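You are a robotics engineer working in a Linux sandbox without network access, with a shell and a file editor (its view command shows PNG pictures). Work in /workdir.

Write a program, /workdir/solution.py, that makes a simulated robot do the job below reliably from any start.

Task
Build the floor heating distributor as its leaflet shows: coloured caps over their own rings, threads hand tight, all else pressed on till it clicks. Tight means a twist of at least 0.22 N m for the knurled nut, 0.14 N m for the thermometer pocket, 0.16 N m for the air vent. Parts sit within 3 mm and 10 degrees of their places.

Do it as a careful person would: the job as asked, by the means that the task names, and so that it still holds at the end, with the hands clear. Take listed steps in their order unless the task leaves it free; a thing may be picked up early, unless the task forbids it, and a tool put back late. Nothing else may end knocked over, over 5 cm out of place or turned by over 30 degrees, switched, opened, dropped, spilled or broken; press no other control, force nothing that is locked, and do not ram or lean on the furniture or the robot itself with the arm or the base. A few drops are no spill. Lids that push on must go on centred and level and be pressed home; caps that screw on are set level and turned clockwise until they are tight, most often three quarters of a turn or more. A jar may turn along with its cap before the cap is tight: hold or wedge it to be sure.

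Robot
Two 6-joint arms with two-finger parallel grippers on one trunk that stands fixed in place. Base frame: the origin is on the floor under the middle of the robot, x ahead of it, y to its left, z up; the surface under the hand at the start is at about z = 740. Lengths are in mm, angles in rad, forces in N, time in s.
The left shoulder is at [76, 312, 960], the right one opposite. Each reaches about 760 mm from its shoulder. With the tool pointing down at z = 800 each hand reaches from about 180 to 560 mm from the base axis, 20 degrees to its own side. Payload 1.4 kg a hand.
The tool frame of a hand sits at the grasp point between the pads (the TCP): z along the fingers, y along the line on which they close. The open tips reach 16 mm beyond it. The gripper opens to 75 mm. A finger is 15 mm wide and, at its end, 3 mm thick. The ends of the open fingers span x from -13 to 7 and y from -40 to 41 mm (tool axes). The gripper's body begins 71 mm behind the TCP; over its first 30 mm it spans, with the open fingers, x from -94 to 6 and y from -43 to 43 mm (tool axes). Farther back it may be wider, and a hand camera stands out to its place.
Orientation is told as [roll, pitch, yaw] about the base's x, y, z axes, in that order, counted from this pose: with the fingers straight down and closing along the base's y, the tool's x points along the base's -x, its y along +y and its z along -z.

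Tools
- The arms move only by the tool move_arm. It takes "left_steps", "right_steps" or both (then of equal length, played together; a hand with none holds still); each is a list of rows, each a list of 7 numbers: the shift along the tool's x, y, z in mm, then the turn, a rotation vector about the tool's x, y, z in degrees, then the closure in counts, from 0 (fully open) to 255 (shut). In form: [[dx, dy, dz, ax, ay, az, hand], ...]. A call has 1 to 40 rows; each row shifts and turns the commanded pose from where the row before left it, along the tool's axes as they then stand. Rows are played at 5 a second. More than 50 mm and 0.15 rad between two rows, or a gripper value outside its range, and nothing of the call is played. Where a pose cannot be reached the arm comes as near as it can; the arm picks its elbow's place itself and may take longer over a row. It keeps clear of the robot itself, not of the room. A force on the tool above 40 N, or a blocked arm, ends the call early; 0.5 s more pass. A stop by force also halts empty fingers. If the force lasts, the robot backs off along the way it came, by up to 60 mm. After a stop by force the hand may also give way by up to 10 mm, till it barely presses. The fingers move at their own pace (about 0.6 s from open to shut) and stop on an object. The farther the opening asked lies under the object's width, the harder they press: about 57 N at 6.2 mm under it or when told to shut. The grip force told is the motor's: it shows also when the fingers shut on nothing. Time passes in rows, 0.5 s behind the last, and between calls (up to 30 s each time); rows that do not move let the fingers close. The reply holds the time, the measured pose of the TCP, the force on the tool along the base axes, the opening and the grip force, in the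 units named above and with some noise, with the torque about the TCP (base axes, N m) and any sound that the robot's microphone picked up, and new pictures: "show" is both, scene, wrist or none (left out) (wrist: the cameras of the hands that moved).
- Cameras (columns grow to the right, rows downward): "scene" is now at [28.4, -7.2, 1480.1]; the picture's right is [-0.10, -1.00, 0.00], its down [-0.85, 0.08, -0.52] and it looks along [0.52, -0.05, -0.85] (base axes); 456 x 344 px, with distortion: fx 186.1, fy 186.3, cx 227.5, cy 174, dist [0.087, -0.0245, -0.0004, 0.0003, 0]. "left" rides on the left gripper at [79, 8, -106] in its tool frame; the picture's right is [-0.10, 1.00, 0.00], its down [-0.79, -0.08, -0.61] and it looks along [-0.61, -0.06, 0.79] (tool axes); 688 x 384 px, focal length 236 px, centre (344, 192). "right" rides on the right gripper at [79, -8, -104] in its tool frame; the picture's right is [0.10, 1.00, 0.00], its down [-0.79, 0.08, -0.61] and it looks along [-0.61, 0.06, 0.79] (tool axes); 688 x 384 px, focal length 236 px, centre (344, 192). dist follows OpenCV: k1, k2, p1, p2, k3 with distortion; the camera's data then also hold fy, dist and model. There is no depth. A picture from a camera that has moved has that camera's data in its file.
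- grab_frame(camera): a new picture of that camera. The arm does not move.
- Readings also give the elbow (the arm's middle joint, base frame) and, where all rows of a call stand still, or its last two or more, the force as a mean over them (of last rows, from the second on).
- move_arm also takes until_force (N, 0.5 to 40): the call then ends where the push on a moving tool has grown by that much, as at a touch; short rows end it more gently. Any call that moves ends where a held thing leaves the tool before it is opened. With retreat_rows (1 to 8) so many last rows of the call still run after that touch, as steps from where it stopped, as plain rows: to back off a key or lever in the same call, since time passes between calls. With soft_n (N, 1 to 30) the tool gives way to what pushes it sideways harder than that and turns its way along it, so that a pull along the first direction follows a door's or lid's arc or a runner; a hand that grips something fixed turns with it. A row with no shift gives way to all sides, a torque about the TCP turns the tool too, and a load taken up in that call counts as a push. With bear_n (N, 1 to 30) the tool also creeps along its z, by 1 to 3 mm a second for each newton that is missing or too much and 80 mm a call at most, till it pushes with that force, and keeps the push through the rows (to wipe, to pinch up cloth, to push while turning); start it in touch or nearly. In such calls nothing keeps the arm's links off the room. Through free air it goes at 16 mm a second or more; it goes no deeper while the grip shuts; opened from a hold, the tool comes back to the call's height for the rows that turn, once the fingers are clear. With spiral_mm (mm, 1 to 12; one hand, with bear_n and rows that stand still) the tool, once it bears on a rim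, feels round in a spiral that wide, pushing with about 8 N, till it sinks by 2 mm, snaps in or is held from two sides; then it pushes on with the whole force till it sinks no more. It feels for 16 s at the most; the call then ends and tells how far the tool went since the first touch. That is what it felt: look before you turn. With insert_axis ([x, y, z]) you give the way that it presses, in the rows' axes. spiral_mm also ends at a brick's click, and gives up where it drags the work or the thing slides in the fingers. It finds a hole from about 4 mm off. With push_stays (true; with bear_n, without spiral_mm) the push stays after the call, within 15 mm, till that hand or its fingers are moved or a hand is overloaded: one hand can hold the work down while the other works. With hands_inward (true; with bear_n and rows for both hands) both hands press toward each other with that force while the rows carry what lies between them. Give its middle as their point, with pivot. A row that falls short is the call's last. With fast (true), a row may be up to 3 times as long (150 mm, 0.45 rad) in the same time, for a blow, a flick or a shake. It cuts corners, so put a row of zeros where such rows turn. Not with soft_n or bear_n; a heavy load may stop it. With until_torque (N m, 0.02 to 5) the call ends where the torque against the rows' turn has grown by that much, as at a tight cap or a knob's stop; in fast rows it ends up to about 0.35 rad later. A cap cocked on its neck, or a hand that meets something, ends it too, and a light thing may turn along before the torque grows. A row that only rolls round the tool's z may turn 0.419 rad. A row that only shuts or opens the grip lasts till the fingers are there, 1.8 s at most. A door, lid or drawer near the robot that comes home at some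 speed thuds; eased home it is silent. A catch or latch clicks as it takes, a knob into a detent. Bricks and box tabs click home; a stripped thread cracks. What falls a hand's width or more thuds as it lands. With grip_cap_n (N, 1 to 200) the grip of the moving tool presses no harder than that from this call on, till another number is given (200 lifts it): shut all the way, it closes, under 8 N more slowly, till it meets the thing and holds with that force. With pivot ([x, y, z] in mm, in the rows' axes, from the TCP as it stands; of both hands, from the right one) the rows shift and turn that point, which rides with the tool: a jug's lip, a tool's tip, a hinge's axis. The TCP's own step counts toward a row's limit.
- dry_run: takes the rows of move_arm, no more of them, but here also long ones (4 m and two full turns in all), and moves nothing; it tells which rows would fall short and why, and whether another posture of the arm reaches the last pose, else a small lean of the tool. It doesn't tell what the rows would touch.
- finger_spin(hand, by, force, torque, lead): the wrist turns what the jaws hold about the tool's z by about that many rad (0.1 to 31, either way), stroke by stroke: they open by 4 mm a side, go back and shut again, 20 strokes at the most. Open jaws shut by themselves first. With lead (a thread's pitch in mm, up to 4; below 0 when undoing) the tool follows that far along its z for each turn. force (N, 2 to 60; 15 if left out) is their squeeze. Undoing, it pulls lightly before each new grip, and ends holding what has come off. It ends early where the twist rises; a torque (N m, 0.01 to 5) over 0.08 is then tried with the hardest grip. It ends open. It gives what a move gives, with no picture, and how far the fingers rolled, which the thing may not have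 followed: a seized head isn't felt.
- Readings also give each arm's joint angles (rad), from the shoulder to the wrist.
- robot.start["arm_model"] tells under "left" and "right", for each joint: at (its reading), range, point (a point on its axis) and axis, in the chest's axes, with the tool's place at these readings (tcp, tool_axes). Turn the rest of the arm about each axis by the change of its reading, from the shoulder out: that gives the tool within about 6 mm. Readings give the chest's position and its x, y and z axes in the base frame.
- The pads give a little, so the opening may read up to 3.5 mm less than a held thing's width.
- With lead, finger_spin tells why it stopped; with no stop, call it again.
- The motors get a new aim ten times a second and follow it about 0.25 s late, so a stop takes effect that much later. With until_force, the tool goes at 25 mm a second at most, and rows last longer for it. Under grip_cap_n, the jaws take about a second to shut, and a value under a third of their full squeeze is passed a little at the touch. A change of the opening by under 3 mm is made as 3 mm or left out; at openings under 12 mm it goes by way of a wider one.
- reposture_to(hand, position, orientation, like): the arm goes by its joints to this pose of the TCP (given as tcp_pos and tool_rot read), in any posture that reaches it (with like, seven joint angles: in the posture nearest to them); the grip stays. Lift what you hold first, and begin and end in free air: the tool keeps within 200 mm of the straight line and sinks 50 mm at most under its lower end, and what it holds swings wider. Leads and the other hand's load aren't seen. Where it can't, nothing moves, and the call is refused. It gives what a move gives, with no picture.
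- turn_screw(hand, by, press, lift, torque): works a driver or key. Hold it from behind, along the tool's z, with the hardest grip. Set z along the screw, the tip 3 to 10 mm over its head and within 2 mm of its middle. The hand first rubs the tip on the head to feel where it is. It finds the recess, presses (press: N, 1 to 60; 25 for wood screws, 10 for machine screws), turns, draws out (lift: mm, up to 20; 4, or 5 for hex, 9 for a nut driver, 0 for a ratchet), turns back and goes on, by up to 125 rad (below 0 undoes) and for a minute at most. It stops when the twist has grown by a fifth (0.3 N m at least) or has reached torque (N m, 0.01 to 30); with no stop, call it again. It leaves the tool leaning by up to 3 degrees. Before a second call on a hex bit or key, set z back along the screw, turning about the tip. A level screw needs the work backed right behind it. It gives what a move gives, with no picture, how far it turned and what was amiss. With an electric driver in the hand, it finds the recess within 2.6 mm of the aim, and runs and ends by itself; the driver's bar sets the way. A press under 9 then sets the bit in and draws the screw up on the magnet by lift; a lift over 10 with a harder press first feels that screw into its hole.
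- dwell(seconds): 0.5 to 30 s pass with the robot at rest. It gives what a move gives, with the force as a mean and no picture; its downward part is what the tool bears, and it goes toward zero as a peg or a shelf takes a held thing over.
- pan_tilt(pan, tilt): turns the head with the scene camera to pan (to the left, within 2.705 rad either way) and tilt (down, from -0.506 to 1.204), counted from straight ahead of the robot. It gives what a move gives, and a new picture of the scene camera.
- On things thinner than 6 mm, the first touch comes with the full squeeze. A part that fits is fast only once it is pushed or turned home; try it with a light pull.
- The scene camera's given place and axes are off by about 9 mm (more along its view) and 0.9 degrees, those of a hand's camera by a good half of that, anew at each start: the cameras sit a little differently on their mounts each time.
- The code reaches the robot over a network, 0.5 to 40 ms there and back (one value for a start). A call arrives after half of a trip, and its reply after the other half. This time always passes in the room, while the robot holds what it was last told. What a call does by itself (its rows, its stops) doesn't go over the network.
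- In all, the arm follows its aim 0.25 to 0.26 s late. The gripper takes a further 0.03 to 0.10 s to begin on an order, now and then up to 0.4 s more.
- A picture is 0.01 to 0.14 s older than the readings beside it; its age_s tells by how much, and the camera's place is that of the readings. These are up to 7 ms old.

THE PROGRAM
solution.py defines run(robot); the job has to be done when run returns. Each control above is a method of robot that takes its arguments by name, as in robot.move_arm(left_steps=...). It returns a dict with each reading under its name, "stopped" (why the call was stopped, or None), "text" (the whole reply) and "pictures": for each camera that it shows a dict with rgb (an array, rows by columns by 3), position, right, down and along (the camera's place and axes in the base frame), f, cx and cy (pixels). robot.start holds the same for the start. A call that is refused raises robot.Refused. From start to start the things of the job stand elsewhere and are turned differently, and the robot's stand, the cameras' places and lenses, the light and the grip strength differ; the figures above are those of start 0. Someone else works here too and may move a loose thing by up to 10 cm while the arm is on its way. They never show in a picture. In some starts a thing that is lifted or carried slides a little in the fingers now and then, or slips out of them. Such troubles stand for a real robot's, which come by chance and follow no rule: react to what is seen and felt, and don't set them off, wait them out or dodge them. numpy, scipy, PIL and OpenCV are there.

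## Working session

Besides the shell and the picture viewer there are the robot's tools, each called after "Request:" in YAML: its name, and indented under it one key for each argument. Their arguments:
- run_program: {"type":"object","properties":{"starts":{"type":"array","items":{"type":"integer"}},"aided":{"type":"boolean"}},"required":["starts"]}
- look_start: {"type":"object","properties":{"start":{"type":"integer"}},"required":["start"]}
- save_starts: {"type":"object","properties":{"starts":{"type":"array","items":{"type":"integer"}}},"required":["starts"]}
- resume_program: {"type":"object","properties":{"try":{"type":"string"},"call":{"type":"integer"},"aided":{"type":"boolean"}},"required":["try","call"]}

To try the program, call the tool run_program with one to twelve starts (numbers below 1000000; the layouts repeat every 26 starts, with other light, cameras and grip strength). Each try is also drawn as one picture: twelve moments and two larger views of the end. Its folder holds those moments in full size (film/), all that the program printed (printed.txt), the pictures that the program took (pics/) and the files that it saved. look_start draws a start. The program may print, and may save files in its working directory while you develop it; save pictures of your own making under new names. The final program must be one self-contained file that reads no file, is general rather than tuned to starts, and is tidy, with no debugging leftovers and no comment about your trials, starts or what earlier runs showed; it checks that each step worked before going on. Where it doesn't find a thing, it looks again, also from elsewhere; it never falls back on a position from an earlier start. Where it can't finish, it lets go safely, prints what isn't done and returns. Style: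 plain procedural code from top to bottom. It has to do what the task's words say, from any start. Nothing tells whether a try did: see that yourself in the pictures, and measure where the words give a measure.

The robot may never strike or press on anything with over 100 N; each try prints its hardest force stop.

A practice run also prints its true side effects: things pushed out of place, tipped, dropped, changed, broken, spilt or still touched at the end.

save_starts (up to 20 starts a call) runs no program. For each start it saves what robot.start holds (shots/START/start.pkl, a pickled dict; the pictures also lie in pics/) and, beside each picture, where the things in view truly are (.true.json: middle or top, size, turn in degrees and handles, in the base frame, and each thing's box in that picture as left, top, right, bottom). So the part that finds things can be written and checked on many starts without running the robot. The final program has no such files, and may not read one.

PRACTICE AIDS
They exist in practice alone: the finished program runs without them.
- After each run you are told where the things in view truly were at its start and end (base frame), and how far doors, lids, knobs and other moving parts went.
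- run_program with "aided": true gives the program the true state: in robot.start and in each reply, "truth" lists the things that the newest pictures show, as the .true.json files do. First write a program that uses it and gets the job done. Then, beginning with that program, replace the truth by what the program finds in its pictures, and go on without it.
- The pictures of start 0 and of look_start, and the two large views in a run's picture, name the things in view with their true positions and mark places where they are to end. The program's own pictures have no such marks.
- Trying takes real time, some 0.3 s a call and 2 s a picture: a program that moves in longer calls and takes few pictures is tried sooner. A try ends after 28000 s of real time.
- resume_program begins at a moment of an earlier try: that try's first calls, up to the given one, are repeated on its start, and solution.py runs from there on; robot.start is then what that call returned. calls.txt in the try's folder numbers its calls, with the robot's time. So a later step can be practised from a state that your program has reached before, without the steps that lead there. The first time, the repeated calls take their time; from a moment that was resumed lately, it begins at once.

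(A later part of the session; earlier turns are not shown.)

```bash
cd /workdir && cat src/c_arm.py src/d_see.py
```

```text
# ------------------------------------------------------------------------------------ the two arms

JOINT_LOW = np.array([-2.583, -1.536, 0.035, -1.536, 0.035, -2.059])
JOINT_HIGH = np.array([3.019, 2.059, 3.054, 1.536, 3.107, 2.059])
LINK_MASS = np.array([0, 1.47, 0.98, 0.47, 0.40, 0.9])
DOWN = np.diag([-1.0, 1, -1])
WRIST = (-44, 0, -166.3)  # in the tool's axes
PLAY = np.r_[[0.6] * 3, [0.002] * 3]  # what the errors below leave unexplained
GIVE = np.array([0.0034, 0.0037, 0.004, 0.112, 0.115, 0.105])  # of each joint under a load, in rad per N m
# How far an arm may differ from its drawing: joint zeros, sag under each joint's load, its foot, its camera.
ERROR_SPREAD = np.r_[[0.04] * 6, 0.001, 0.003, 0.003, 0.01, 0.02, 0.01, 15, 15, 8, [0.02] * 3, [1.2] * 3, [0.006] * 3]


def chain(side, q):
    """The tool's pose for these joint angles, with a point and the axis of each joint."""
    points = np.array([[60, 0, 960], [80, 0, 960], [80, 0, 1224], [20, 0, 1469], [20, 0, 1543], [20, 0, 1543.0]])
    points += 300 * side * EY
    axes = np.array([-side * EZ, EY, EY, EY, -side * EX, EY])
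    R, t = np.eye(3), np.zeros(3)
    for k in range(6):
        step = spin(axes[k] * q[k])
        t, points[k], axes[k] = t + R @ (points[k] - step @ points[k]), R @ points[k] + t, R @ axes[k]
        R = R @ step
    return frame(t, R) @ frame((64, 133.7 * side, 1543), side * 90 * DEG * EX), points, axes


def joints_for(side, T):
    """The elbow-up joint angles for one or many poses of the tool, and by how much the arm is short of straight."""
    wx, wy, wz = (T[..., :3, :] @ (*WRIST, 1) - (60, 300 * side, 960)).T
    heading = np.arctan2(wy, wx)
    cos, sin = np.cos(heading), np.sin(heading)
    x, z = ((cos * a + sin * b, cos * b - sin * a, c) for a, b, c in (T[..., :3, 0].T, T[..., :3, 2].T))
    pitch = np.arctan2(z[0], z[2]) % (2 * np.pi)
    cos, sin = np.cos(pitch), np.sin(pitch)
    out, up = np.hypot(wx, wy) - 20 - 74 * sin, wz - 74 * cos
    upper, fore = 264, np.hypot(60, 245)
    cosine = (out ** 2 + up ** 2 - upper ** 2 - fore ** 2) / (2 * upper * fore)
    bend = np.arccos(np.clip(cosine, -1, 1))
    shoulder = np.arctan2(out, up) - np.arctan2(fore * np.sin(bend), upper + fore * np.cos(bend))
    elbow = bend + np.arctan2(60, 245)
    roll = np.arctan2(x[1] * (sin * z[0] + cos * z[2]) - z[1] * (sin * x[0] + cos * x[2]), cos * x[0] - sin * x[2])
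    q = [-side * heading, shoulder, elbow, pitch - shoulder - elbow, np.arccos(np.clip(-side * z[1], -1, 1)), -side * roll]
    return np.array(q).T, bend - 5 * np.maximum(cosine - 1, 0)


def joint_loads(side, q):
    """The torque of the arm's own weight about each joint, in N m."""
    T, points, axes = chain(side, q)
    centres = np.vstack([(points[:5] + points[1:]) / 2, carry(T, (-25, 0, -85))])
    lever = np.cumsum((centres * LINK_MASS[:, None])[::-1], 0)[::-1] - points * np.cumsum(LINK_MASS[::-1])[::-1, None]
    return 9.81e-3 * (lever[:, 0] * axes[:, 1] - lever[:, 1] * axes[:, 0])


def foot(arm):
    """From the robot's base frame, as this arm has it, to the distributor's frame."""
    shoulder = frame((60, 300 * arm.side, 920))
    return arm.stand @ shoulder @ nudge(arm.errors[12:18]) @ inverse(shoulder)


def true_joints(arm, q):
    return q + arm.errors[:6] + arm.errors[6:12] * joint_loads(arm.side, q)


def true_pose(arm, q):
    """Where the tool truly is when the motors read q."""
    return foot(arm) @ chain(arm.side, true_joints(arm, q))[0] @ arm.local


def motor_joints(arm, T):
    """What the motors must read for the tool to be at T, and the room left to the joints' ends."""
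    q, bend = joints_for(arm.side, inverse(foot(arm)) @ T @ inverse(arm.local))
    read = 2 * q - true_joints(arm, q)
    return read, min((np.minimum(q, read) - JOINT_LOW).min(), (JOINT_HIGH - np.maximum(q, read)).min(),
                     min(bend, bend + read[2] - q[2]) - 0.2)


def room(arm, T):
    return motor_joints(arm, T)[1]


def tool_pose(arm):
    return true_pose(arm, arm.q)


def held_pose(arm):
    return tool_pose(arm) @ arm.hold


def camera_mount(arm):
    return arm.mount @ nudge(arm.errors[18:24])


def shoulder_of(arm):
    return carry(foot(arm), (60, 300 * arm.side, 960))


def heading_to(arm, place):
    away = np.asarray(place[:2]) - shoulder_of(arm)[:2]
    return np.arctan2(away[1], away[0])


def leaning(place, heading, tilt):
    """The tool's pose with level jaws and the fingers leaning from straight down toward the heading."""
    return frame(place, spin(heading * EZ) @ spin(-tilt * EY) @ DOWN)


def new_arm(name, side):
    mount = frame((79.3, 7.6 * side, -106.3), spin((90 + 5.6 * side) * DEG * EZ) @ spin(-37.7 * DEG * EX))
    return Record(name=name, side=side, mount=mount, stand=np.eye(4), errors=np.zeros(24), local=np.eye(4),
                  sightings=[], agreed=0, command=None, parked=False, grip=0, opening=OPEN,
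                  part=None, hold=None, span=0, makeshift=False, taken_from=None)


def listen(job, reply):
    job.clicked |= any(line.startswith('heard') and ('snap' in line or 'click' in line) for line in reply['text'].splitlines())


def take_readings(job, reply):
    job.reply = reply
    listen(job, reply)
    for arm in job.arms:
        roll, pitch, yaw = reply[arm.name + '_tool_rot']
        arm.read = frame(reply[arm.name + '_tcp_pos'], spin(yaw * EZ) @ spin(pitch * EY) @ spin(roll * EX) @ DOWN)
        arm.q = joints_for(arm.side, arm.read)[0]
        arm.width = reply[arm.name + '_gripper_width']
        arm.force = np.array(reply[arm.name + '_contact_force'])
        arm.torque = np.array(reply[arm.name + '_ft_torque'])


def fit_arm(arm):
    """Finds the arm's errors from all pictures in which its camera's true pose was seen."""
    arm.local = np.eye(4)
    for _ in range(3 if len(arm.sightings) < 8 else 1):
        terms = []
        for q, seen, doubt in arm.sightings:
            T, points, axes = chain(arm.side, true_joints(arm, q))
            camera = T @ camera_mount(arm)
            R, place = camera[:3, :3], camera[:3, 3]
            by_joint = np.vstack([R.T @ np.cross(axes, place - points).T, R.T @ axes.T])
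            by_foot = np.block([[R.T, R.T @ np.cross(np.eye(3), place - (60, 300 * arm.side, 920)).T],
                                [np.zeros((3, 3)), R.T]])
            slope = np.hstack([by_joint, by_joint * joint_loads(arm.side, q), by_foot, np.eye(6)])
            miss = change(foot(arm) @ camera, seen) + slope @ arm.errors
            terms.append((slope, miss, np.linalg.inv(doubt + np.diag(PLAY ** 2))))
        trust = np.ones(len(terms))
        for _ in range(6):
            normal = np.diag(ERROR_SPREAD ** -2.0) + sum(t * J.T @ W @ J for t, (J, _, W) in zip(trust, terms))
            errors = np.linalg.solve(normal, sum(t * J.T @ W @ e for t, (J, e, W) in zip(trust, terms)))
            trust = np.array([1 / (1 + (e - J @ errors) @ W @ (e - J @ errors) / 12) for J, e, W in terms])
        arm.errors = errors
    slope, miss, weight = terms[-1]
    mount = camera_mount(arm)
    arm.local = mount @ nudge(PLAY ** 2 * (weight @ (miss - slope @ errors))) @ inverse(mount)


# -------------------------------------------------------------------------------------------- rows

class Trouble(Exception):
    """A step did not go as it should."""


def play(job, arm, aims, rest=1, expected=(), **options):
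    """Commands the joint angles one after another and then rests some rows; a plain number among them is a new opening.

    Tells why the arm was stopped, if that was for one of the expected reasons."""
    poses, grips = [arm.command], []
    for aim in aims:
        arm.grip = arm.grip if np.ndim(aim) else int(np.clip(round(255 * (1 - aim / OPEN)), 0, 255))
        poses.append(chain(arm.side, aim)[0] if np.ndim(aim) else poses[-1])
        grips.append(arm.grip)
    poses, grips = poses + poses[-1:] * rest, grips + [arm.grip] * rest
    steps = [change(a, b) for a, b in zip(poses, poses[1:])]
    rows = [[*step[:3].round(4).tolist(), *(step[3:] / DEG).round(5).tolist(), grip] for step, grip in zip(steps, grips)]
    for first in range(0, len(rows), 40):
        last = min(first + 40, len(rows))
        try:
            take_readings(job, job.robot.move_arm(**{arm.name + '_steps': rows[first:last]}, **options))
        except job.robot.Refused as refusal:
            raise Trouble(f'a move was refused: {refusal}') from None
        arm.command, arm.grip = poses[last], grips[last - 1]
        stop = job.reply['stopped'] or ('out of reach' in job.reply['text'] and 'a pose was out of reach')
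        if stop:
            arm.command = arm.read
            if not any(word in stop for word in expected):
                raise Trouble(stop)
            return stop
    if arm.part is not None and arm.grip == 255 and arm.width < 0.5 * arm.span:
        raise Trouble('the part has left the fingers')
    return None


def aim_of(arm):
    return joints_for(arm.side, arm.command)[0]


def straight(A, B, pace):
    """Poses along the straight way from A to B, pace mm apart at the most."""
    step = change(A, B)
    n = int(max(1, np.ceil(length(step[:3]) / pace), np.ceil(length(step[3:]) / min(0.13, pace / 150))))
    return [A @ nudge(step * k / n) for k in range(1, n + 1)]


def swing(arm, q0, q1, pace):
    """Joint angles along the way from q0 to q1 by the joints, with a gentle start and end."""
    ends = [chain(arm.side, q0 + (q1 - q0) * k / 8)[0] for k in range(9)]
    steps = np.array([change(a, b) for a, b in zip(ends, ends[1:])])
    n = int(np.ceil(8 * max(length(steps[:, :3]).max() / pace, length(steps[:, 3:]).max() / 0.125, 0.1)))
    return [q0 + (q1 - q0) * k / n for k in np.r_[0.5:n, n]]


def line(arm, A, B, pace):
    return [motor_joints(arm, T)[0] for T in straight(A, B, pace)]


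def glide(job, arm, goal, pace=10, **options):
    """Moves the tool in a straight line."""
    return play(job, arm, line(arm, true_pose(arm, aim_of(arm)), goal, pace), **options)


def sweep(job, arm, q):
    """Moves the arm by its joints."""
    arm.local, arm.parked = np.eye(4), False
    play(job, arm, swing(arm, aim_of(arm), q, 40))


def levers(arm, q, point):
    """The torque on each joint, in N m, for each newton along x, y and z at the point."""
    _, points, axes = chain(arm.side, true_joints(arm, q))
    return np.cross(axes @ foot(arm)[:3, :3].T, point - carry(foot(arm), points)) / 1000


def pushing(arm, T, point, force):
    """The command at which the soft joints hold the tool at T while it pushes down at the point with this force.

    Where that is too much for the wrist, the push is slanted to relieve it."""
    q = motor_joints(arm, T)[0]
    lever = levers(arm, q, point)
    relief = max(abs(lever[3, 2]) * force - 3.0, 0) * np.sign(lever[3, 2]) / (lever[3, :2] @ lever[3, :2])
    return q + GIVE * (lever @ np.r_[relief * lever[3, :2], -force])


# ------------------------------------------------------------------- fitting solids to picture edges

def lab_of(rgb):
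    return cv2.cvtColor(rgb.astype(np.float32) / 255, cv2.COLOR_RGB2Lab)


def slopes_of(rgb):
    smooth = cv2.GaussianBlur(lab_of(rgb), (0, 0), 0.7) * np.float32([1, 1.5, 1.5])
    return cv2.Scharr(smooth, -1, 1, 0) / 32, cv2.Scharr(smooth, -1, 0, 1) / 32


def new_view(picture):
    return Record(rgb=picture['rgb'], focal=np.array([picture['f'], picture.get('fy', picture['f'])]),
                  centre=np.array([picture['cx'], picture['cy']]) - 0.5, dist=picture.get('dist'),
                  slopes=slopes_of(picture['rgb']), masked=np.zeros(picture['rgb'].shape[:2], bool))


def project(view, points):
    """Pixels of points given in the camera's axes."""
    flat = points[..., :2] / np.maximum(points[..., 2:], 1.0)
    if view.dist is not None:
        r2 = np.minimum((flat ** 2).sum(-1, keepdims=True), 4)
        flat = flat * (1 + view.dist[0] * r2 + view.dist[1] * r2 * r2)
    return flat * view.focal + view.centre


def in_sight(view, points):
    """Which points, given in the camera's axes, lie in the free part of the picture."""
    uv = project(view, points)
    ok = (points[:, 2] > 25) & (uv > 2).all(1) & (uv < np.array(view.masked.shape[::-1]) - 3).all(1)
    ok[ok] = ~view.masked[tuple(uv[ok, ::-1].round().astype(int).T)]
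    return ok


def sample(image, uv):
    uv = np.atleast_3d(uv.T).T.astype(np.float32) if uv.ndim == 2 else uv.astype(np.float32)
    return cv2.remap(image, uv[..., 0], uv[..., 1], cv2.INTER_CUBIC, borderMode=cv2.BORDER_CONSTANT)


def cover(view, pieces, T, grow=0):
    """The pixels that the pieces cover; T leads from their axes to the camera's."""
    mask = np.zeros(view.masked.shape, np.uint8)
    for _, low, high in pieces:
        corners = carry(T, np.vstack([low, high]))
        if corners[:, 2].max() > 25:
            uv = np.clip(project(view, corners), -3000, 3000)
            cv2.fillConvexPoly(mask, cv2.convexHull((uv * 8).round().astype(np.int32)), 1, shift=3)
    if grow:
        mask = cv2.dilate(mask, cv2.getStructuringElement(cv2.MORPH_ELLIPSE, (2 * grow + 1,) * 2))
    return mask > 0


def outline(view, shape, T, others=(), spacing=2.5):
    """Samples of the shape's visible edges; others are (shape, pose in the camera's axes) that may hide them."""
    eye = inverse(T)[:3, 3]
    facing = (shape.faces * (eye - shape.ends.mean(1))[:, None]).sum(2) > 0
    rim = facing[:, 0] != facing[:, 1]
    edge = np.flatnonzero((rim | (facing.all(1) & shape.sharp)) & ((shape.stuff != 'bore') | facing[:, 0]))
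    ends = carry(T, shape.ends[edge])
    full = length(ends[:, 1] - ends[:, 0]) * view.focal[0] / np.maximum(ends[:, :, 2].mean(1), 60)
    seen = length(np.diff(project(view, ends), axis=1)[:, 0])
    run = np.r_[0, np.cumsum(np.where(ends[:, :, 2].min(1) > 30, np.minimum(seen, 3 * full), full))] / spacing
    at = np.arange(0.5, run[-1])
    k = np.searchsorted(run, at) - 1
    edge = edge[k]
    along = shape.ends[edge, 1] - shape.ends[edge, 0]
    points = shape.ends[edge, 0] + along * ((at - run[k]) / (run[k + 1] - run[k]))[:, None]
    ok = ~hidden(shape, points, eye)
    whole = max(ok.sum(), 1)
    ok &= in_sight(view, carry(T, points))
    for other, pose in others:
        back = inverse(pose)
        ok[ok] = ~hidden(other, carry(back @ T, points[ok]), back[:3, 3], -0.3)
    edge, along, points = edge[ok], along[ok], points[ok]
    uv = project(view, carry(T, points))
    normal = unit((project(view, carry(T, points + 0.2 * unit(along))) - uv)[:, ::-1] * (1, -1))
    outward = project(view, carry(T, points + 0.2 * shape.faces[edge].sum(1))) - uv
    normal *= np.where((normal * outward).sum(1) < 0, -1, 1)[:, None]
    return Record(points=points, uv=uv, normal=normal, stuff=shape.stuff[edge], rim=rim[edge], shown=ok.sum() / whole)


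def edge_strength(along, across):
    return np.clip(along - 1.5 * across - 0.4, 0, None) / (along + 3)


def edge_maps(view):
    """How much the picture's edges stand out, for eight directions."""
    gx, gy = view.slopes
    maps = []
    for a in np.arange(8) * np.pi / 8:
        cos, sin = np.float32(np.cos(a)), np.float32(np.sin(a))
        strength = cv2.GaussianBlur(edge_strength(length(gx * cos + gy * sin), length(gy * cos - gx * sin)), (0, 0), 1.2)
        maps.append((strength - cv2.blur(strength, (15, 15))) * ~view.masked)
    return np.array(maps)


def directions(normal):
    return (np.arctan2(normal[:, 1], normal[:, 0]) / (np.pi / 8)).round().astype(int) % 8


def crossings(view, uv, normal, reach):
    """The picture's edges that are met along each normal: their offsets and strengths."""
    steps = np.arange(-reach, reach + 0.1, 0.5)
    gx, gy = (sample(slope, uv[:, None] + steps[None, :, None] * normal[:, None]) for slope in view.slopes)
    nx, ny = normal[:, 0, None, None], normal[:, 1, None, None]
    along, across = length(gx * nx + gy * ny), length(gy * nx - gx * ny)
    before, here, after = along[:, :-2], along[:, 1:-1], along[:, 2:]
    peak = (here > before) & (here >= after)
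    offset = steps[1:-1] + peak * 0.25 * (before - after) / np.minimum(before - 2 * here + after, -1e-6)
    return offset, peak * edge_strength(here, across[:, 1:-1])


def settle(sights, spread, blurs):
    """Draws outlines onto the pictures' edges.

    Each sight is (view, A, B, edges): A @ nudge(x) @ B leads from the shape's axes to the camera's, and
    edges(view, T) gives its outline.  Tells x, the share of the outlines that met an edge, and x's precision."""
    x, prior = np.zeros(6), np.diag(np.asarray(spread, float) ** -2)
    for blur in blurs:
        terms = []
        for view, A, B, edges in sights:
            o = edges(view, A @ nudge(x) @ B)
            if len(o.uv) >= 6:
                slope = [((project(view, carry(A @ nudge(x + d) @ B, o.points)) - o.uv) * o.normal).sum(1) / d.sum()
                         for d in np.diag([0.1] * 3 + [0.001] * 3)]
                terms.append((np.array(slope).T, *crossings(view, o.uv, o.normal, 3 * blur + 1)))
        if not terms:
            return x, 0.0, 0 * prior
        slope, offset, strength = (np.vstack(column) for column in zip(*terms))
        step = np.zeros(6)
        for _ in range(6):
            miss = offset - (slope @ step)[:, None]
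            weight = strength * np.exp(-0.5 * (miss / blur) ** 2)
            total = weight.sum(1) + 1e-9
            trust = total / (total + 0.1) / max(blur, 1)
            precision = slope.T @ (slope * trust[:, None])
            pull = slope.T @ (trust * (weight * miss).sum(1) / total) - prior @ (x + step)
            step += np.linalg.solve(precision + prior, pull)
        x = x + step
    return x, weight.max(1).mean(), precision


def edges_of(shape, others=(), spacing=2.5):
    return lambda view, T: outline(view, shape, T, others, spacing)


# ------------------------------------------------------------------------------------- calibration

def finger_edges(view, T):
    """The outline of the open fingers: the near edge of each back and the far edge of each pad."""
    z, near, far, thick = FINGER.T
    wires = [(np.c_[near, OPEN / 2 + thick, z], 1), (np.c_[far, np.full(6, OPEN / 2), z][:5], -1)]
    points, normal = [], []
    for wire, outward in wires:
        for side in (1, -1):
            for a, b in zip(wire * (1, side, 1), wire[1:] * (1, side, 1)):
                (ua, va), (ub, vb) = project(view, carry(T, [a, b]))
                points += list(np.linspace(a, b, 9)[:-1] + (b - a) / 16)
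                normal += [unit([vb - va, ua - ub]) * outward * side] * 8
    return Record(points=np.array(points), uv=project(view, carry(T, points)), normal=np.array(normal))


def fit_mount(arm, pictures):
    """Finds where the camera sits from how it sees the open fingers, the one dark thing in all pictures."""
    light = np.percentile([p['rgb'].max(2) for p in pictures], 80, axis=0).astype(np.uint8)
    view = new_view(dict(pictures[0], rgb=np.dstack([light] * 3)))
    light = cv2.GaussianBlur(np.log(light + np.float32(20)), (0, 0), 1.5)
    to_camera = inverse(arm.mount)
    o = finger_edges(view, to_camera)
    shifts = np.stack(np.meshgrid(*[np.arange(-22, 23, 2.0)] * 3), -1).reshape(-1, 3)
    uv = project(view, carry(to_camera, o.points) + shifts[:, None])
    contrast = sample(light, uv + 3 * o.normal) - sample(light, uv - 3 * o.normal)
    to_camera = shifted(to_camera, shifts[contrast.mean(1).argmax()])
    x, fit, _ = settle([(view, np.eye(4), to_camera, finger_edges)], [5] * 3 + [0.003] * 3, (3, 2, 1.2, 0.8, 0.8))
    if fit > 0.4:
        arm.mount = inverse(nudge(x) @ to_camera)
    return fit > 0.4


def find_stand(picture):
    """The robot's base frame in the distributor's frame, from the green board in the scene picture."""
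    view = new_view(picture)
    axes = np.array([picture['right'], picture['down'], picture['along']]).T
    cell, x0, y0 = 5.0, 200.0, -900.0
    x, y = np.meshgrid(np.arange(x0, 1150, cell), np.arange(y0, 900, cell), indexing='ij')
    ground = np.stack([x, y, np.full(x.shape, 749.0)], -1)
    lab = sample(lab_of(view.rgb), project(view, (ground - picture['position']) @ axes))
    green = cv2.GaussianBlur(np.clip(-lab[..., 1] - 0.15 * lab[..., 2], -6, 6), (0, 0), 1)
    best = (-np.inf,)
    for yaw in np.arange(-15, 16) * DEG:
        i, j = np.meshgrid(np.arange(-70, 71), np.arange(-120, 121), indexing='ij')
        u, v = cell * (i * np.cos(yaw) + j * np.sin(yaw)), cell * (j * np.cos(yaw) - i * np.sin(yaw))
        outside = np.maximum.reduce([BOARD[0] - u, u - BOARD[1], BOARD[2] - v, v - BOARD[3]])
        pattern = -np.tanh(outside / 8) * np.exp(-(outside / 40) ** 2) * np.clip((120 - u) / 40, 0, 1)
        score = cv2.filter2D(green, -1, pattern.astype(np.float32), borderType=cv2.BORDER_CONSTANT)
        i, j = np.unravel_index(score.argmax(), score.shape)
        best = max(best, (score[i, j], x0 + cell * i, y0 + cell * j, yaw))
    return inverse(frame((best[1], best[2], 749), best[3] * EZ))


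def search_fixture(view, camera, reach=36):
    """The likeliest poses of the camera near a rough one, by sliding the fixture's outline over the picture."""
    maps = [np.pad(strength, reach + 50) for strength in edge_maps(view)]
    o = outline(view, FIXTURE, inverse(camera), spacing=6)
    bins = directions(o.normal)
    size, found = 2 * reach + 1, []
    for roll in np.arange(-6, 6.1, 1.5) * DEG:
        for ahead in (-24, -12, 0, 12, 24):
            tried = camera @ nudge([0, 0, ahead, 0, 0, roll])
            uv = np.clip(project(view, carry(inverse(tried), o.points)).round().astype(int) + 50,
                         0, np.array(view.masked.shape[::-1]) + 99)
            score = sum((maps[k][v:v + size, u:u + size] for k, (u, v) in zip(bins, uv)), np.zeros((size, size), np.float32))
            v, u = np.unravel_index(score.argmax(), score.shape)
            found.append((score.max(), tried @ nudge([0, 0, 0, (v - reach) / 290, (reach - u) / 290, 0])))
    return [pose for _, pose in sorted(found, key=lambda item: -item[0])[:4]]


def locate_camera(job, arm, view):
    """Corrects the arm's errors by the fixture's edges in this view; tells whether they were seen."""
    camera = true_pose(arm, view.q) @ camera_mount(arm)
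    others = [(part.kind.shape, inverse(camera) @ part.pose) for part in job.parts if part.pose is not None]
    others += [(arm.part.kind.shape, inverse(camera_mount(arm)) @ arm.hold)] if arm.part else []
    edges = edges_of(FIXTURE, others, 3)
    if len(edges(view, inverse(camera)).uv) < 60:
        return False
    start, fit = camera, 0
    if arm.agreed >= 3:
        x, fit, precision = settle([(view, np.eye(4), inverse(camera), edges)], [2] * 3 + [0.007] * 3, (2.5, 1.5, 1, 0.8))
    if fit < 0.28 and arm.part is None:
        fits = [(*settle([(view, np.eye(4), inverse(start), edges)], [15] * 3 + [0.05] * 3, (5, 3, 2, 1.2, 0.8, 0.8)), start)
                for start in search_fixture(view, camera)]
        x, fit, precision, start = max(fits, key=lambda item: item[1])
    view.fit = fit  #DBG
    seen = start @ inverse(nudge(x)) if fit else camera
    near = length(change(camera, seen)[:3]) < 7
    if fit < (0.22 if near and arm.agreed >= 3 else 0.3):
        return False
    arm.agreed += near
    doubt = np.linalg.inv(precision / 4 + np.diag([30.0 ** -2] * 3 + [0.1 ** -2] * 3))
    arm.sightings.append((view.q, seen, doubt))
    fit_arm(arm)
    return True


def hand_view(arm, picture, q, width):
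    view = new_view(picture)
    view.q, view.masked = q, cover(view, gripper(width), inverse(arm.mount), 3)
    return view


def shoot(job, arm):
    reply = job.robot.grab_frame(camera=arm.name)
    listen(job, reply)
    return reply['pictures'][arm.name], arm.q, arm.width


def place_view(job, arm, view):
    """Gives the view its camera's true pose and its shade of grey."""
    view.camera, view.slopes = true_pose(arm, view.q) @ camera_mount(arm), None
    view.grey = job.grey = grey_of(view, job.grey)
    return view


def look(job, arm):
    view = hand_view(arm, *shoot(job, arm))
    locate_camera(job, arm, view)  #FIN
    located = locate_camera(job, arm, view)  #DBG
    dbg(job, 'look', arm=arm.name, located=located, fit=getattr(view, 'fit', 0), tool=tool_pose(arm), mount=camera_mount(arm), width=arm.width)  #DBG
    return place_view(job, arm, view)
```

```bash
cd /workdir && cat src/e_find.py src/f_plan.py
```

```text
# --------------------------------------------------------------------------------- finding the parts

# Hue and its tolerance in degrees, and the least saturation, from logarithms of the colours' ratios.
TINTS = {'red': (8, 18, 0.3), 'orange': (46, 14, 0.3), 'brass': (73, 14, 0.27), 'yellow': (82, 11, 0.5),
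         'green': (135, 24, 0.22), 'blue': (235, 25, 0.22)}
BOARD_TINT = np.float32([-0.1, 0, -0.03])
SURE, LIKELY = 0.72, 0.42  # how well a part has to match the pictures


def log_colours(rgb):
    return np.log(cv2.GaussianBlur(rgb.astype(np.float32), (0, 0), 0.6) + 8)


def grey_of(view, earlier):
    """The colour that a grey as bright as the board has in this view."""
    points = np.mgrid[-150:150:20, -410:470:20, 1:2].reshape(3, -1).T.astype(float)
    points = points[in_sight(view, carry(inverse(view.camera), points))]
    points = points[~hidden(FIXTURE, points, view.camera[:3, 3])]
    colours = log_colours(view.rgb)
    if len(points) < 50:
        return earlier - earlier[1] + np.median(colours[~view.masked][:, 1])
    return np.median(sample(colours, project(view, carry(inverse(view.camera), points)))[0], 0) - BOARD_TINT


def tints(view, stuffs):
    """How much each pixel looks like each stuff."""
    def ramp(x, width):
        return np.clip(0.5 + x / width, 0, 1)

    r, g, b = cv2.split(log_colours(view.rgb) - view.grey)
    saturation, hue = cv2.cartToPolar(r - g, g - b, angleInDegrees=True)
    maps = {stuff: ramp(spread - abs((hue - own + 180) % 360 - 180), 8) * ramp(saturation - least, 0.12)
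            for stuff, (own, spread, least) in TINTS.items() if stuff in stuffs}
    maps['steel'] = ramp(0.075 - saturation, 0.06) * ramp(g + 1.1, 0.4)
    maps['black'] = ramp(-g - 0.65, 0.6) * ramp(0.2 - saturation, 0.1)
    return maps


def patch(view, point, radius, stuff, coarsest=0.0):
    """The piece of a view around a point, with pixels at least so many mm wide there."""
    ahead = carry(inverse(view.camera), point)
    per_mm = view.focal[0] / max(ahead[2], 60)
    half = radius * per_mm * length(ahead) / max(ahead[2], 60) + 8
    size = np.array(view.masked.shape[::-1])
    (u0, v0), (u1, v1) = (np.clip(project(view, ahead) + sign * half, 16 * (sign > 0), size - 16 * (sign < 0)).astype(int)
                          for sign in (-1, 1))
    full = np.array([u1 - u0, v1 - v0])
    size = np.ceil(full / max(1, coarsest * per_mm)).astype(int)
    rgb, masked = (cv2.resize(image[v0:v1, u0:u1], size, interpolation=cv2.INTER_AREA)
                   for image in (view.rgb, view.masked * np.uint8(255)))
    piece = Record(rgb=rgb, masked=masked > 0, focal=view.focal * size / full, dist=None, slopes=slopes_of(rgb),
                   centre=(view.centre - (u0, v0) + 0.5) * size / full - 0.5, camera=view.camera, grey=view.grey)
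    piece.tint, piece.others, piece.light = tints(piece, [stuff])[stuff], [], log_colours(rgb).max(2)
    return piece


def best_views(views, point, count=3):
    """The views that show the point best: from near, with little in the way."""
    around = point + 12 * np.array([EX, -EX, EY, -EY, EZ])
    ranked = []
    for view in views:
        shown = in_sight(view, carry(inverse(view.camera), around)) & ~hidden(FIXTURE, around, view.camera[:3, 3])
        if shown.sum() >= 3:
            ranked.append((length(view.camera[:3, 3] - point) * (6 - shown.sum()) ** 0.7, len(ranked), view))
    return [view for *_, view in sorted(ranked)[:count]]


def patches_at(job, views, point, radius, stuff, but=None):
    """Pieces of the views around a point, each with the things that may hide what lies there."""
    things = [(FIXTURE, np.eye(4))] + [(part.kind.shape, part.pose) for part in job.parts
                                       if part.pose is not None and part is not but and length(part.pose[:3, 3] - point) < 200]
    pieces = [patch(view, point, radius, stuff) for view in views]
    for piece in pieces:
        piece.others = [(shape, inverse(piece.camera) @ pose) for shape, pose in things]
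    return pieces


def bores_shown(piece, kind, T):
    """How well the bores that face the camera show as dark holes: from -1 to 1, and 0 if none faces it."""
    for stuff, low, high in kind.shape.pieces:
        low, high = carry(T, low), carry(T, high)
        centre = high.mean(0)
        if stuff == 'bore' and angle(high[0] - low[0], -centre) < 72 * DEG and in_sight(piece, centre[None])[0]:
            if not any(hidden(other, carry(inverse(at), [centre]), inverse(at)[:3, 3], -0.3)[0] for other, at in piece.others):
                hole, rim = (np.median(sample(piece.light, project(piece, high + step * unit(high - centre))))
                             for step in (-2.2, 2.2))
                return np.clip((rim - hole - 0.25) / 0.25, -1, 1)
    return 0


def match(pieces, kind, pose):
    """How well the part in this pose explains the edges and colours."""
    marks, weights, shown = [], [], 0
    for piece in pieces:
        T = inverse(piece.camera) @ pose
        o = outline(piece, kind.shape, T, piece.others, 1.5)
        own = o.rim & (o.stuff == kind.stuff)
        if own.sum() >= 12:
            offset, strength = crossings(piece, o.uv, o.normal, 2.5)
            edges = np.average((strength * np.exp(-0.5 * (offset / 1.1) ** 2)).max(1), weights=0.3 + o.rim)
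            inside, outside = (sample(piece.tint, o.uv[own] + step * o.normal[own]).mean() for step in (-2, 2.5))
            marks.append(edges + 0.4 * (inside - outside) + 0.12 * bores_shown(piece, kind, T))
            weights.append(own.sum())
            shown += o.shown
    return np.average(marks, weights=weights) * min(1, shown / 0.45) if marks else 0.0


def refine(pieces, kind, pose, spread, blurs=(2.5, 1.5, 1, 0.8)):
    """The pose drawn onto the edges; spread tells how far it may shift and turn, in the distributor's axes."""
    at = frame(middle(kind, pose))
    sights = [(piece, inverse(piece.camera) @ at, inverse(at) @ pose, edges_of(kind.shape, piece.others, 1.8))
              for piece in pieces]
    return at @ nudge(settle(sights, spread, blurs)[0]) @ inverse(at) @ pose


def fit_part(pieces, kind, pose, blurs=(2.5, 1.5, 1, 0.8)):
    """The match and pose of a part near this pose: as it rests there, or leaning if that is clearly better."""
    flat = refine(pieces, kind, pose, (5, 5, 0.3, 0.01, 0.01, 0.2), blurs)
    leant = refine(pieces, kind, flat, (3, 3, 2, 0.15, 0.15, 0.15), blurs)
    marks, lean = [match(pieces, kind, T) for T in (flat, leant)], angle(flat[:3, 2], leant[:3, 2])
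    gain = marks[1] - marks[0] - 0.03 - 0.1 * lean
    return (marks[0] + gain, leant) if gain > 0 and lean > 5 * DEG else (marks[0], flat)


def rest_poses(kind, place):
    """The poses in which a part of this kind may lie about the place."""
    poses = []
    for tilt in kind.rests:
        period = 360 if 0 < tilt < 180 else {'pocket': 60, 'handle': 180}.get(kind.name, 1)
        poses += [resting(kind, place, yaw * DEG, tilt * DEG) for yaw in range(0, period, 15)]
    if kind.height < 25:
        for yaw in np.arange(4) * np.pi / 2:
            away = 22 * np.array([np.cos(yaw), np.sin(yaw)])
            if ground(place[:2] - away) > ground(place[:2] + away):
                poses += [resting(kind, place, yaw, tilt * DEG) for tilt in (24, 204)]
    if kind.name in HOLDERS:
        poses += [frame((*hole, 2.5)) for hole in holes(kind.name) if length(hole - place[:2]) < 25]
    return poses


def identify(job, views, kinds, place, but=None):
    """For each of the kinds, the best match and pose of such a part near the place."""
    views = best_views(views, place)
    if not views:
        return []
    radius = max(kind.reach for kind in kinds) + 22
    shifts = np.mgrid[-14:15:2, -14:15:2, 0:1].reshape(3, -1).T
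    coarse = [patch(view, place, radius, kinds[0].stuff, 1.2) for view in views]
    for piece in coarse:
        piece.edges = edge_maps(piece)
        ahead = carry(inverse(piece.camera), place + np.vstack([np.zeros(3), shifts]))
        piece.shifts = project(piece, ahead[1:]) - project(piece, ahead[0])
    fine, found = patches_at(job, views, place, radius, kinds[0].stuff, but), []
    for kind in kinds:
        tried = []
        for pose in rest_poses(kind, place):
            score = np.zeros(len(shifts))
            for piece in coarse:
                o = outline(piece, kind.shape, inverse(piece.camera) @ pose, spacing=3)
                own = o.rim & (o.stuff == kind.stuff)
                if own.sum() >= 5:
                    uv = o.uv + piece.shifts[:, None]
                    u, v = np.clip(uv.round().astype(int), 0, np.array(piece.masked.shape[::-1]) - 1).T
                    inside, outside = (sample(piece.tint, uv[:, own] + step * o.normal[own]).mean(1)
                                       for step in (-2, 2.5))
                    score += 2 * piece.edges[directions(o.normal)[:, None], v, u].mean(0) + 0.5 * (inside - outside)
            tried.append((score.max() / len(coarse), shifted(pose, shifts[score.argmax()])))
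        tried.sort(key=lambda item: -item[0])
        picks = []
        for score, pose in tried:
            if len(picks) < 3 and score > max(0.12, 0.7 * tried[0][0]) and all(
                    angle(pose[:3, 2], other[:3, 2]) > 0.3 or kind.name == 'handle' for other in picks):
                picks.append(pose)
        if picks:
            fits = [fit_part(fine, kind, pose) for pose in picks]
            mark, pose = max(fits, key=lambda fit: fit[0] + 0.05 * (kind.height < 24 and fit[1][2, 2] > 0.8))
            if not hidden(FIXTURE, carry(pose, [0.8 * kind.height * EZ]), 2000 * EZ)[0]:
                found.append((mark, pose, kind))
    return found


def coloured_spots(job, views, stuffs):
    """For each stuff, the places on the bench over which the views agree that there is some of it, the surest first."""
    x, y = np.mgrid[BENCH[0]:BENCH[1]:4, BENCH[2]:BENCH[3]:4]
    points = np.stack([x, y, x * 0], -1)
    floor = np.where((abs(x) < 20) & (abs(y) < 185), BAR_TOP, ground(points))
    layers = np.vstack([points + (floor + height)[..., None] * EZ for height in (12, 40)[:1 + ('steel' in stuffs)]])
    votes, voters = {stuff: 0 for stuff in stuffs}, 0
    known = distributor() + [piece for piece in board() if piece[0] == 'bore']
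    known += [piece for part in job.parts if part.pose is not None for piece in moved(part.kind.shape.pieces, part.pose)]
    for view in views:
        to_camera = inverse(view.camera)
        free = (~view.masked & ~cover(view, known, to_camera, 2)).astype(np.float32)
        ahead = carry(to_camera, layers).astype(np.float32)
        uv, maps = project(view, ahead), tints(view, stuffs)
        weight = np.clip(sample(free, uv), 0, 1) * (ahead[..., 2] > 40) * (300 / (length(ahead) + 100)) ** 2
        weight *= 0.15 if view.grey[1] > np.log(235) else 1  # glare
        voters = voters + weight
        for stuff in stuffs:
            votes[stuff] = votes[stuff] + weight * sample(maps[stuff], uv)
    spots = {}
    for stuff in stuffs:
        share = cv2.GaussianBlur(votes[stuff] / (voters + 0.08), (0, 0), 1.0 if stuff == 'black' else 1.5)
        share = (share * ((layers[..., 0] < 20) | (abs(layers[..., 1]) > 230)))[:len(layers if stuff == 'steel' else x)]
        peaks = np.argwhere((share == cv2.dilate(share, np.ones((9, 9), np.uint8))) & (share > 0.15))
        spots[stuff] = [layers[i, j] + 5 * EZ for i, j in sorted(peaks, key=lambda ij: -share[tuple(ij)])[:20]]
    return spots


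def overlapping(kind, pose, other):
    """Whether a part in this pose would lie where the other one is."""
    axes = [carry(T, np.outer(np.linspace(0.15, 0.85, 5) * k.height, EZ)) for k, T in ((kind, pose), (other.kind, other.pose))]
    return length(axes[0][:, None] - axes[1]).min() < 12


def take_found(job, found, least):
    """Gives the best of the found poses to parts whose places are not known."""
    for mark, pose, kind in sorted(found, key=lambda item: -item[0]):
        part = next((part for part in missing(job) if part.kind is kind), None)
        if part and mark > least and not any(other.pose is not None and overlapping(kind, pose, other) for other in job.parts):
            part.pose = pose
            part.mark = mark  #DBG


def missing(job):
    return [part for part in job.parts if part.pose is None and part.arm is None]


def find_parts(job, views, least=LIKELY):
    """Looks in the views for all parts whose places are not known: by their colours, a nut also by its dark hole."""
    for cues in ({stuff: stuff for stuff in (*TINTS, 'steel')}, {'steel': 'black'}, {'black': 'black'}):
        cues = {stuff: cue for stuff, cue in cues.items() if any(part.kind.stuff == stuff for part in missing(job))}
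        spots, found = coloured_spots(job, views, list(cues.values())) if cues else {}, []
        for stuff, cue in cues.items():
            for place in spots[cue]:
                kinds = {part.kind.name: part.kind for part in missing(job) if part.kind.stuff == stuff}
                if kinds and not any(part.pose is not None and length((middle(part.kind, part.pose) - place)[:2])
                                     < 0.7 * part.kind.reach for part in job.parts):
                    doubt = 0.06 * sum(length((place - spot)[:2]) < 25 for spot in job.empty_spots)
                    found += [(mark - doubt, *rest) for mark, *rest in identify(job, views, list(kinds.values()), place)]
                    take_found(job, found, SURE)
        take_found(job, found, least)
        job.found = getattr(job, 'found', []) + found  #DBG


# ------------------------------------------------------------------------- where the hand has room

CELL, MAP_CORNER, MAP_SIZE = 2.0, np.array([-720.0, -900.0]), (500, 900)


def hand_points():
    """Points on the hand's skin: x, y, z in the tool's axes, and how y grows with the held width and the opening."""
    points = []
    sections = np.array([(16, 3, -4, 1.2), *FINGER, (-70, 9, -62, 26)])[::-1]
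    for z in (16, 13, 8, 2, -5, -13, -21, -30, -40, -50, -60):
        near, far, thick = (np.interp(z, sections[:, 0], column) for column in sections.T[1:])
        for x in (near, far):
            for side in (1, -1):
                points += [(x, 0, z, side / 2, 0), (x, side * thick, z, 0, side / 2)]
                points += [(x, side * thick / 2, z, side / 4, side / 4)] if thick > 7 else []
    profile = [(x, -69) for x in np.linspace(-96, 9, 8)] + [(x, z) for x in (-96, 9) for z in (-86, -103)]
    points += [(x, y, z, 0, 0) for x, z in profile for y in np.linspace(-52, 52, 9)]
    points += [(x, y, z, 0, 0) for x, z in ((-85, -135), (-85, -175), (30, -104), (50, -102)) for y in (-24, -8, 8, 24)]
    camera = frame((79.3, 0, -106.3), -37.7 * DEG * EY)
    return np.array(points + [(*carry(camera, (x, y, z)), 0, 0) for x in (-15, 0, 15) for z in (-18, 7)
                              for y in (-24, -8, 8, 24)], np.float32)


HAND = hand_points()


def height_map(job, but=()):
    """How high things stand on the table: grown by a little, and by a good margin."""
    pieces = FIXTURE.pieces + block('leaflet', 160, 300, -900, 900, 0, 400) + block('cloth', -420, 160, 630, 900, 0, 115)
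    for part in job.parts:
        if part.pose is not None and not any(part is other for other in but):
            pieces = pieces + moved(part.kind.shape.pieces, part.pose)
    heights = np.full(MAP_SIZE, TABLE, np.float32)
    for corners in sorted((np.vstack(piece[1:]) for piece in pieces), key=lambda corners: corners[:, 2].max()):
        cells = ((corners[:, 1::-1] - MAP_CORNER[::-1]) / CELL * 8).round().astype(np.int32)
        cv2.fillConvexPoly(heights, cv2.convexHull(cells), float(corners[:, 2].max()), shift=3)
    return np.stack([cv2.dilate(heights, cv2.getStructuringElement(cv2.MORPH_ELLIPSE, (size, size))) for size in (3, 9)])


def headroom(heights, tools, width, opening, points=HAND):
    """For each pose of the tool, how far the hand stays above each of the two height maps."""
    jaw = tools[:, :3, 1:2]
    axes = np.concatenate([tools[:, :3, :3], jaw * np.reshape(width, (-1, 1, 1)), jaw * np.reshape(opening, (-1, 1, 1))], 2)
    places = (axes.reshape(-1, 5).astype(np.float32) @ points.T).reshape(len(tools), 3, len(points))
    places += tools[:, :3, 3:].astype(np.float32)
    i, j = (np.clip((places[:, k] - np.float32(MAP_CORNER[k] - CELL / 2)) / CELL, 0, MAP_SIZE[k] - 1).astype(np.int32)
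            for k in (0, 1))
    cells = i * MAP_SIZE[1] + j
    return [(places[:, 2] - layer.take(cells)).min(1) for layer in heights]


def leeway(arm, tools):
    """For each pose of the tool, how far the arm stays from its joints' ends and, at 200 mm a rad, from the trunk."""
    tools = inverse(foot(arm)) @ tools
    q, bend = joints_for(arm.side, tools)
    read = q - arm.errors[:6]
    left = np.minimum(np.minimum(q, read) - JOINT_LOW, JOINT_HIGH - np.maximum(q, read)).min(1) - 0.04
    left = np.minimum(left, (bend - max(arm.errors[2], 0) - 0.32) / 2)
    skin = np.array([(*WRIST, 1), (79, 8 * arm.side, -106, 1), (-44, 0, -100, 1), (0, 0, 0, 1)])
    heading, pitch = -arm.side * q[:, 0], q[:, 1:4].sum(1)
    x, y, z = (tools[:, :3] @ skin.T).transpose(1, 2, 0)
    last = (np.sin(pitch) * np.cos(heading), np.sin(pitch) * np.sin(heading), np.cos(pitch))
    x, y, z = (np.vstack([c, c[0] - 74 * along]) for c, along in zip((x, y, z), last))
    box = np.hypot(np.maximum(x - 187, 0), np.maximum(z - 866, 0))
    post = np.hypot(np.maximum(np.hypot(x - 60, y - 300 * arm.side) - 83, 0), np.maximum(z - 958, 0))
    apart = np.minimum(box, post) - np.array([[20], [16], [62], [30], [45]]) - 12
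    return np.minimum(left, apart.min(0) / 200)


def awkwardness(arm, heights, tools, width, opening, lift):
    """A cost for coming down to each pose of the tool from so much higher; infinite where that can't be done."""
    width, opening = np.broadcast_to(width, len(tools)), np.broadcast_to(opening, len(tools))
    left = leeway(arm, tools)
    ok = np.flatnonzero(left > 0)
    left[ok] = np.minimum(left[ok], leeway(arm, frame(lift * EZ) @ tools[ok]))
    ok, cost = np.flatnonzero(left > 0), np.full(len(tools), np.inf)
    for batch in np.split(ok, np.arange(1500, len(ok), 1500)):
        near, wide = headroom(heights, tools[batch], width[batch], opening[batch])
        cost[batch] = np.where(near > 1.5, 0.12 * np.maximum(5 - near, 0) + 0.35 * (wide < 1), np.inf)
    return cost + 1.5 * np.maximum(0.2 - left, 0) + 1.2 * abs(tools[:, 2, 1]) + 0.15 * (1 + tools[:, 2, 2])


# ------------------------------------------------------------------------ how parts can be held

# Where the jaws may take a part: a point, the axis of the part along which they close, width, opening and a cost.
ROUND_GRIPS = {
    'insert': [(38, EY, 13.2, 32, 0), (12, EY, 14.6, 34, 0.2), (30, EZ, 60, 73, 0.5)],
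    'nut': [(11.5, EY, 34, 47, 0), (7, EY, 34, 47, 0.05)],
    **{colour: [(12.5, EY, 36, 49, 0), (9, EY, 36, 49, 0.05)] for colour in COLOURS},
    'pocket': [(35, EY, 24, 38, 0), (38.5, EY, 24, 38, 0.1), (15, EY, 11.2, 36, 0.3), (21, EZ, 42, 55, 0.3)],
    'dial': [(37.5, EY, 41.4, 54, 0), (18, EY, 5.4, 52, 0.3)],
    'vent': [(37, EY, 31.6, 45, 0), (33, EZ, 66, 75, 0.6)],
    'tip': [(10.5, EY, 16.6, 30, 0), (8, EY, 16.6, 30, 0.02), (5.5, EY, 16.6, 30, 0.1)]}
GRIPS = {name: [(height * EZ, *rest) for height, *rest in grips] for name, grips in ROUND_GRIPS.items()}
GRIPS['handle'] = [(14 * EZ, EY, 59.4, 73, 0), (9 * EZ, EX, 17.6, 31, 0.1), ((0, 22, 13.9), EZ, 20.2, 36, 0.3),
                   ((0, 26, 13.9), EZ, 20.2, 36, 0.4)]
PADS = (((-1, 0, 9), 0), ((-1, 0, 12), 0.15))  # points of the pads in the tool's axes, with a cost
# In tight places: shifts of the hand along the tool's x and z, and by how much less the jaws open.
SQUEEZES = [(x, z, less) for x in (-4.5, 0, 3) for z in (0, -2.5) for less in (0, 5)]
PITCHES = sorted({*range(0, 360, 6), *range(51, 360, 90)})
# The tilts in which a part may be set down, with a cost for those in which it may roll or topple.
PLACINGS = {'insert': {0: 0.1, 81: 0.4}, 'pocket': {75: 0.05, 90: 0, 180: 0.1}, 'dial': {60: 0.2, 90: 0.4, 180: 0},
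            'vent': {90: 0.2}, 'handle': {0: 0, 90: 0}, **{name: {0: 0, 90: 0.7, 180: 0} for name in ('nut', 'tip', *COLOURS)}}


def inside(shape, points, margin):
    return any(((points @ planes[:, :3].T - planes[:, 3]).max(1) < margin).any() for planes in shape.planes)


def holds_of(kind):
    """All ways to hold the kind of part: the tool's pose in the part's axes, width, opening and cost."""
    if kind.holds is None:
        rows, inner = [], HAND[HAND[:, 3] ** 2 == 0.25]
        for (point, jaw, width, opening, cost), (pad, extra) in product(GRIPS[kind.name], PADS):
            for sign, pitch in product((1, -1) if jaw[2] else (1,), [0] if jaw[2] and kind.name != 'handle' else PITCHES):
                tool = frame(point, sign * np.cross(EY, jaw) * np.pi / 2) @ leaning((0, 0, 0), 0, pitch * DEG) @ frame(-np.array(pad))
                if not inside(kind.shape, carry(tool, inner[:, :3] + inner[:, 3:4] * (width + 5) * EY), 1.2):
                    rows.append((tool, width, opening, cost + extra))
        kind.holds = Record(**dict(zip(('tool', 'width', 'opening', 'cost'), map(np.array, zip(*rows)))))
    return kind.holds


def spins_of(kind, step):
    """The turns about its own axis that leave a part as it is."""
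    return np.array([frame(turn=a * DEG * EZ) for a in range(0, 360, 180 if kind.name == 'handle' else step)])


def pairings(poses, spins, tools, slant):
    """Those poses of a part, spins and holds that bring the fingers down on it with the jaws about level."""
    spun = poses[:, None] @ spins
    down, jaw = (spun[:, :, 2, :3] @ tools[:, :3, k].T for k in (2, 1))
    i, j, k = np.nonzero((down < -0.42) & (abs(jaw) < slant))
    return i, k, spun[i, j] @ tools[k]


def seatings(arm, heights, seat, tools, width, opening):
    """The ways to bring a part that is held in one of these ways to its seat: hold, tool's pose and cost."""
    _, k, poses = pairings(raised(seat.pose, seat.loose * (seat.twist > 0))[None], spins_of(seat.kind, 5), tools, 0.2)
    k, poses = k[poses[:, 2, 0] < 0], poses[poses[:, 2, 0] < 0]
    cost = awkwardness(arm, heights, poses, np.take(width, k), np.take(opening, k), seat.clear + 5 - seat.pose[2, 3] - seat.loose)
    away = unit(seat.pose[:2, 3] - shoulder_of(arm)[:2])
    return k, poses, cost + 0.6 * abs(poses[:, :2, 1] @ away) + 0.8 * seat.clicks * (1 + poses[:, 2, 2])


def free_spots(kind, heights):
    """Places on the board and the table where the part has room to lie."""
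    flat = ((heights[0] <= 0) & (heights[1] == cv2.erode(heights[0], np.ones((5, 5))))).astype(np.uint8)
    x, y = (np.indices(MAP_SIZE).T * CELL + MAP_CORNER).T
    space = cv2.distanceTransform(flat, cv2.DIST_L2, 3) * CELL * ((x > BENCH[0] + 65) & (x < -60) & (abs(y) < 520))
    spots = []
    while space.max() > 0.8 * kind.reach and len(spots) < 70:
        at = np.unravel_index(np.minimum(space, 90).argmax(), MAP_SIZE)
        spots.append((x[at], y[at], heights[0][at], space[at]))
        cv2.circle(space, at[::-1], int(52 / CELL), 0, -1)
    return np.array(spots).reshape(-1, 4)


def rests_of(kind):
    """The poses in which the part may be set down on a floor at the origin, and their costs."""
    rests = [(resting(kind, (100, 0), yaw * DEG, tilt * DEG), cost) for tilt, cost in PLACINGS[kind.name].items()
             for yaw in range(0, 360 if tilt % 180 else 180 if kind.name == 'handle' else 1, 15)]
    return np.array([shifted(pose, -100 * EX) for pose, _ in rests]), np.array([cost for _, cost in rests])


def new_plan(job, part, seat, but=()):
    """What it costs to get the part to its seat, from each way in which each arm can hold it."""
    plan = Record(part=part, seat=seat, heights=height_map(job, (part, *but)), spots=None)
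    holds = holds_of(part.kind)
    plan.held = np.full((2, len(holds.cost)), np.inf)
    for arm, costs in zip(job.arms, plan.held):
        k, _, cost = seatings(arm, plan.heights, seat, holds.tool, holds.width, holds.opening)
        np.minimum.at(costs, k, cost)
    return plan


def add_detours(job, plan):
    """Extends the plan by setting the part down and taking it anew, as often as that helps."""
    kind, holds = plan.part.kind, holds_of(plan.part.kind)
    plan.spots, (plan.rests, extra) = free_spots(kind, plan.heights), rests_of(kind)
    i, k, tools = pairings(plan.rests, spins_of(kind, 15), holds.tool, 0.2)
    clear = headroom(np.zeros((1, *MAP_SIZE), np.float32), tools, holds.width[k], holds.opening[k], HAND[::3])[0] > -5
    i, k, tools, links = i[clear], k[clear], tools[clear], [np.zeros((3, 0))]
    for n, spot in enumerate(plan.spots):
        for a, arm in enumerate(job.arms):
            if length(spot[:2] - shoulder_of(arm)[:2]) < 620:
                cost = awkwardness(arm, plan.heights, frame(spot[:3]) @ tools, holds.width[k], holds.opening[k], 40)
                links.append(np.array([n * len(extra) + i, a * len(holds.cost) + k, cost])[:, cost < np.inf])
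    rest, hold, cost = np.hstack(links)
    rest, hold, held = rest.astype(int), hold.astype(int), plan.held.reshape(-1)
    setting = (1 + extra + 0.008 * np.maximum(70 - plan.spots[:, 3:], 0)).ravel()
    for _ in range(6):
        lying = np.full(len(setting), np.inf)
        np.minimum.at(lying, rest, setting[rest] + cost + np.tile(holds.cost, 2)[hold] + held[hold])
        np.minimum.at(held, hold, cost + lying[rest])
    plan.lying = lying.reshape(-1, len(extra))


def unlike(poses, pose):
    """How differently the poses are turned than this one, in units of about 16 degrees."""
    return length((poses - pose)[:, :3, :3].reshape(-1, 9)) / 0.4


def choose_grasp(job, plan, near=None):
    """The best way to take the part from where it lies; one close to the grasp named as near is preferred."""
    holds, best = holds_of(plan.part.kind), Record(cost=np.inf, awkward=np.inf)
    _, k, tools = pairings(plan.part.pose[None], spins_of(plan.part.kind, 5), holds.tool, 0.55)
    for (x, z, less), (arm, held) in product([(0, 0, 0), *SQUEEZES], zip(job.arms, plan.held)):
        makeshift = bool(x or z or less)
        if makeshift and (plan.spots is None or best.awkward < 0.9 and not best.makeshift):
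            break
        ok = held[k] < np.inf
        j, poses = k[ok], tools[ok] @ frame((x, 0, z))
        awkward = awkwardness(arm, plan.heights, poses, holds.width[j], holds.opening[j] - less, 40)
        cost = awkward + holds.cost[j] + held[j] + 0.5 * makeshift + 0.03 * (abs(x) + less - 2 * z)
        cost += 0.15 * abs(poses[:, :2, 1] @ unit(plan.part.pose[:2, 3] - shoulder_of(arm)[:2]))
        for failed in plan.part.failed:
            cost += 0.7 * np.exp(-unlike(poses, failed))
        if near:
            cost += 0.3 * np.minimum(unlike(poses, near.tool) + (arm is not near.arm), 1)
        if len(cost) and cost.min() < best.cost:
            n = cost.argmin()
            best = Record(cost=cost[n], awkward=awkward[n], makeshift=makeshift, arm=arm, tool=poses[n],
                          width=holds.width[j[n]], opening=holds.opening[j[n]] - less)
    return best


def choose_seating(arm, plan):
    """The cost and the part's pose at the seat, for the part as the arm now holds it."""
    _, tools, cost = seatings(arm, plan.heights, plan.seat, inverse(arm.hold)[None], [arm.span], [arm.opening])
    return (cost.min(), tools[cost.argmin()] @ arm.hold) if len(cost) else (np.inf, None)


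def choose_place(arm, plan):
    """The cost and the pose in which to set down the part as the arm now holds it."""
    i, _, tools = pairings(plan.rests, spins_of(plan.part.kind, 5), inverse(arm.hold)[None], 0.5)
    best, here = (np.inf, None), tool_pose(arm)
    for spot, lying in zip(plan.spots, np.minimum(plan.lying, 50)):
        poses = frame(spot[:3]) @ tools
        cost = awkwardness(arm, plan.heights, poses, arm.span, arm.opening, 40) + lying[i] + length(spot[:2] - here[:2, 3]) / 3000
        if len(cost) and cost.min() < best[0]:
            best = cost.min(), poses[cost.argmin()] @ arm.hold
    return best
```

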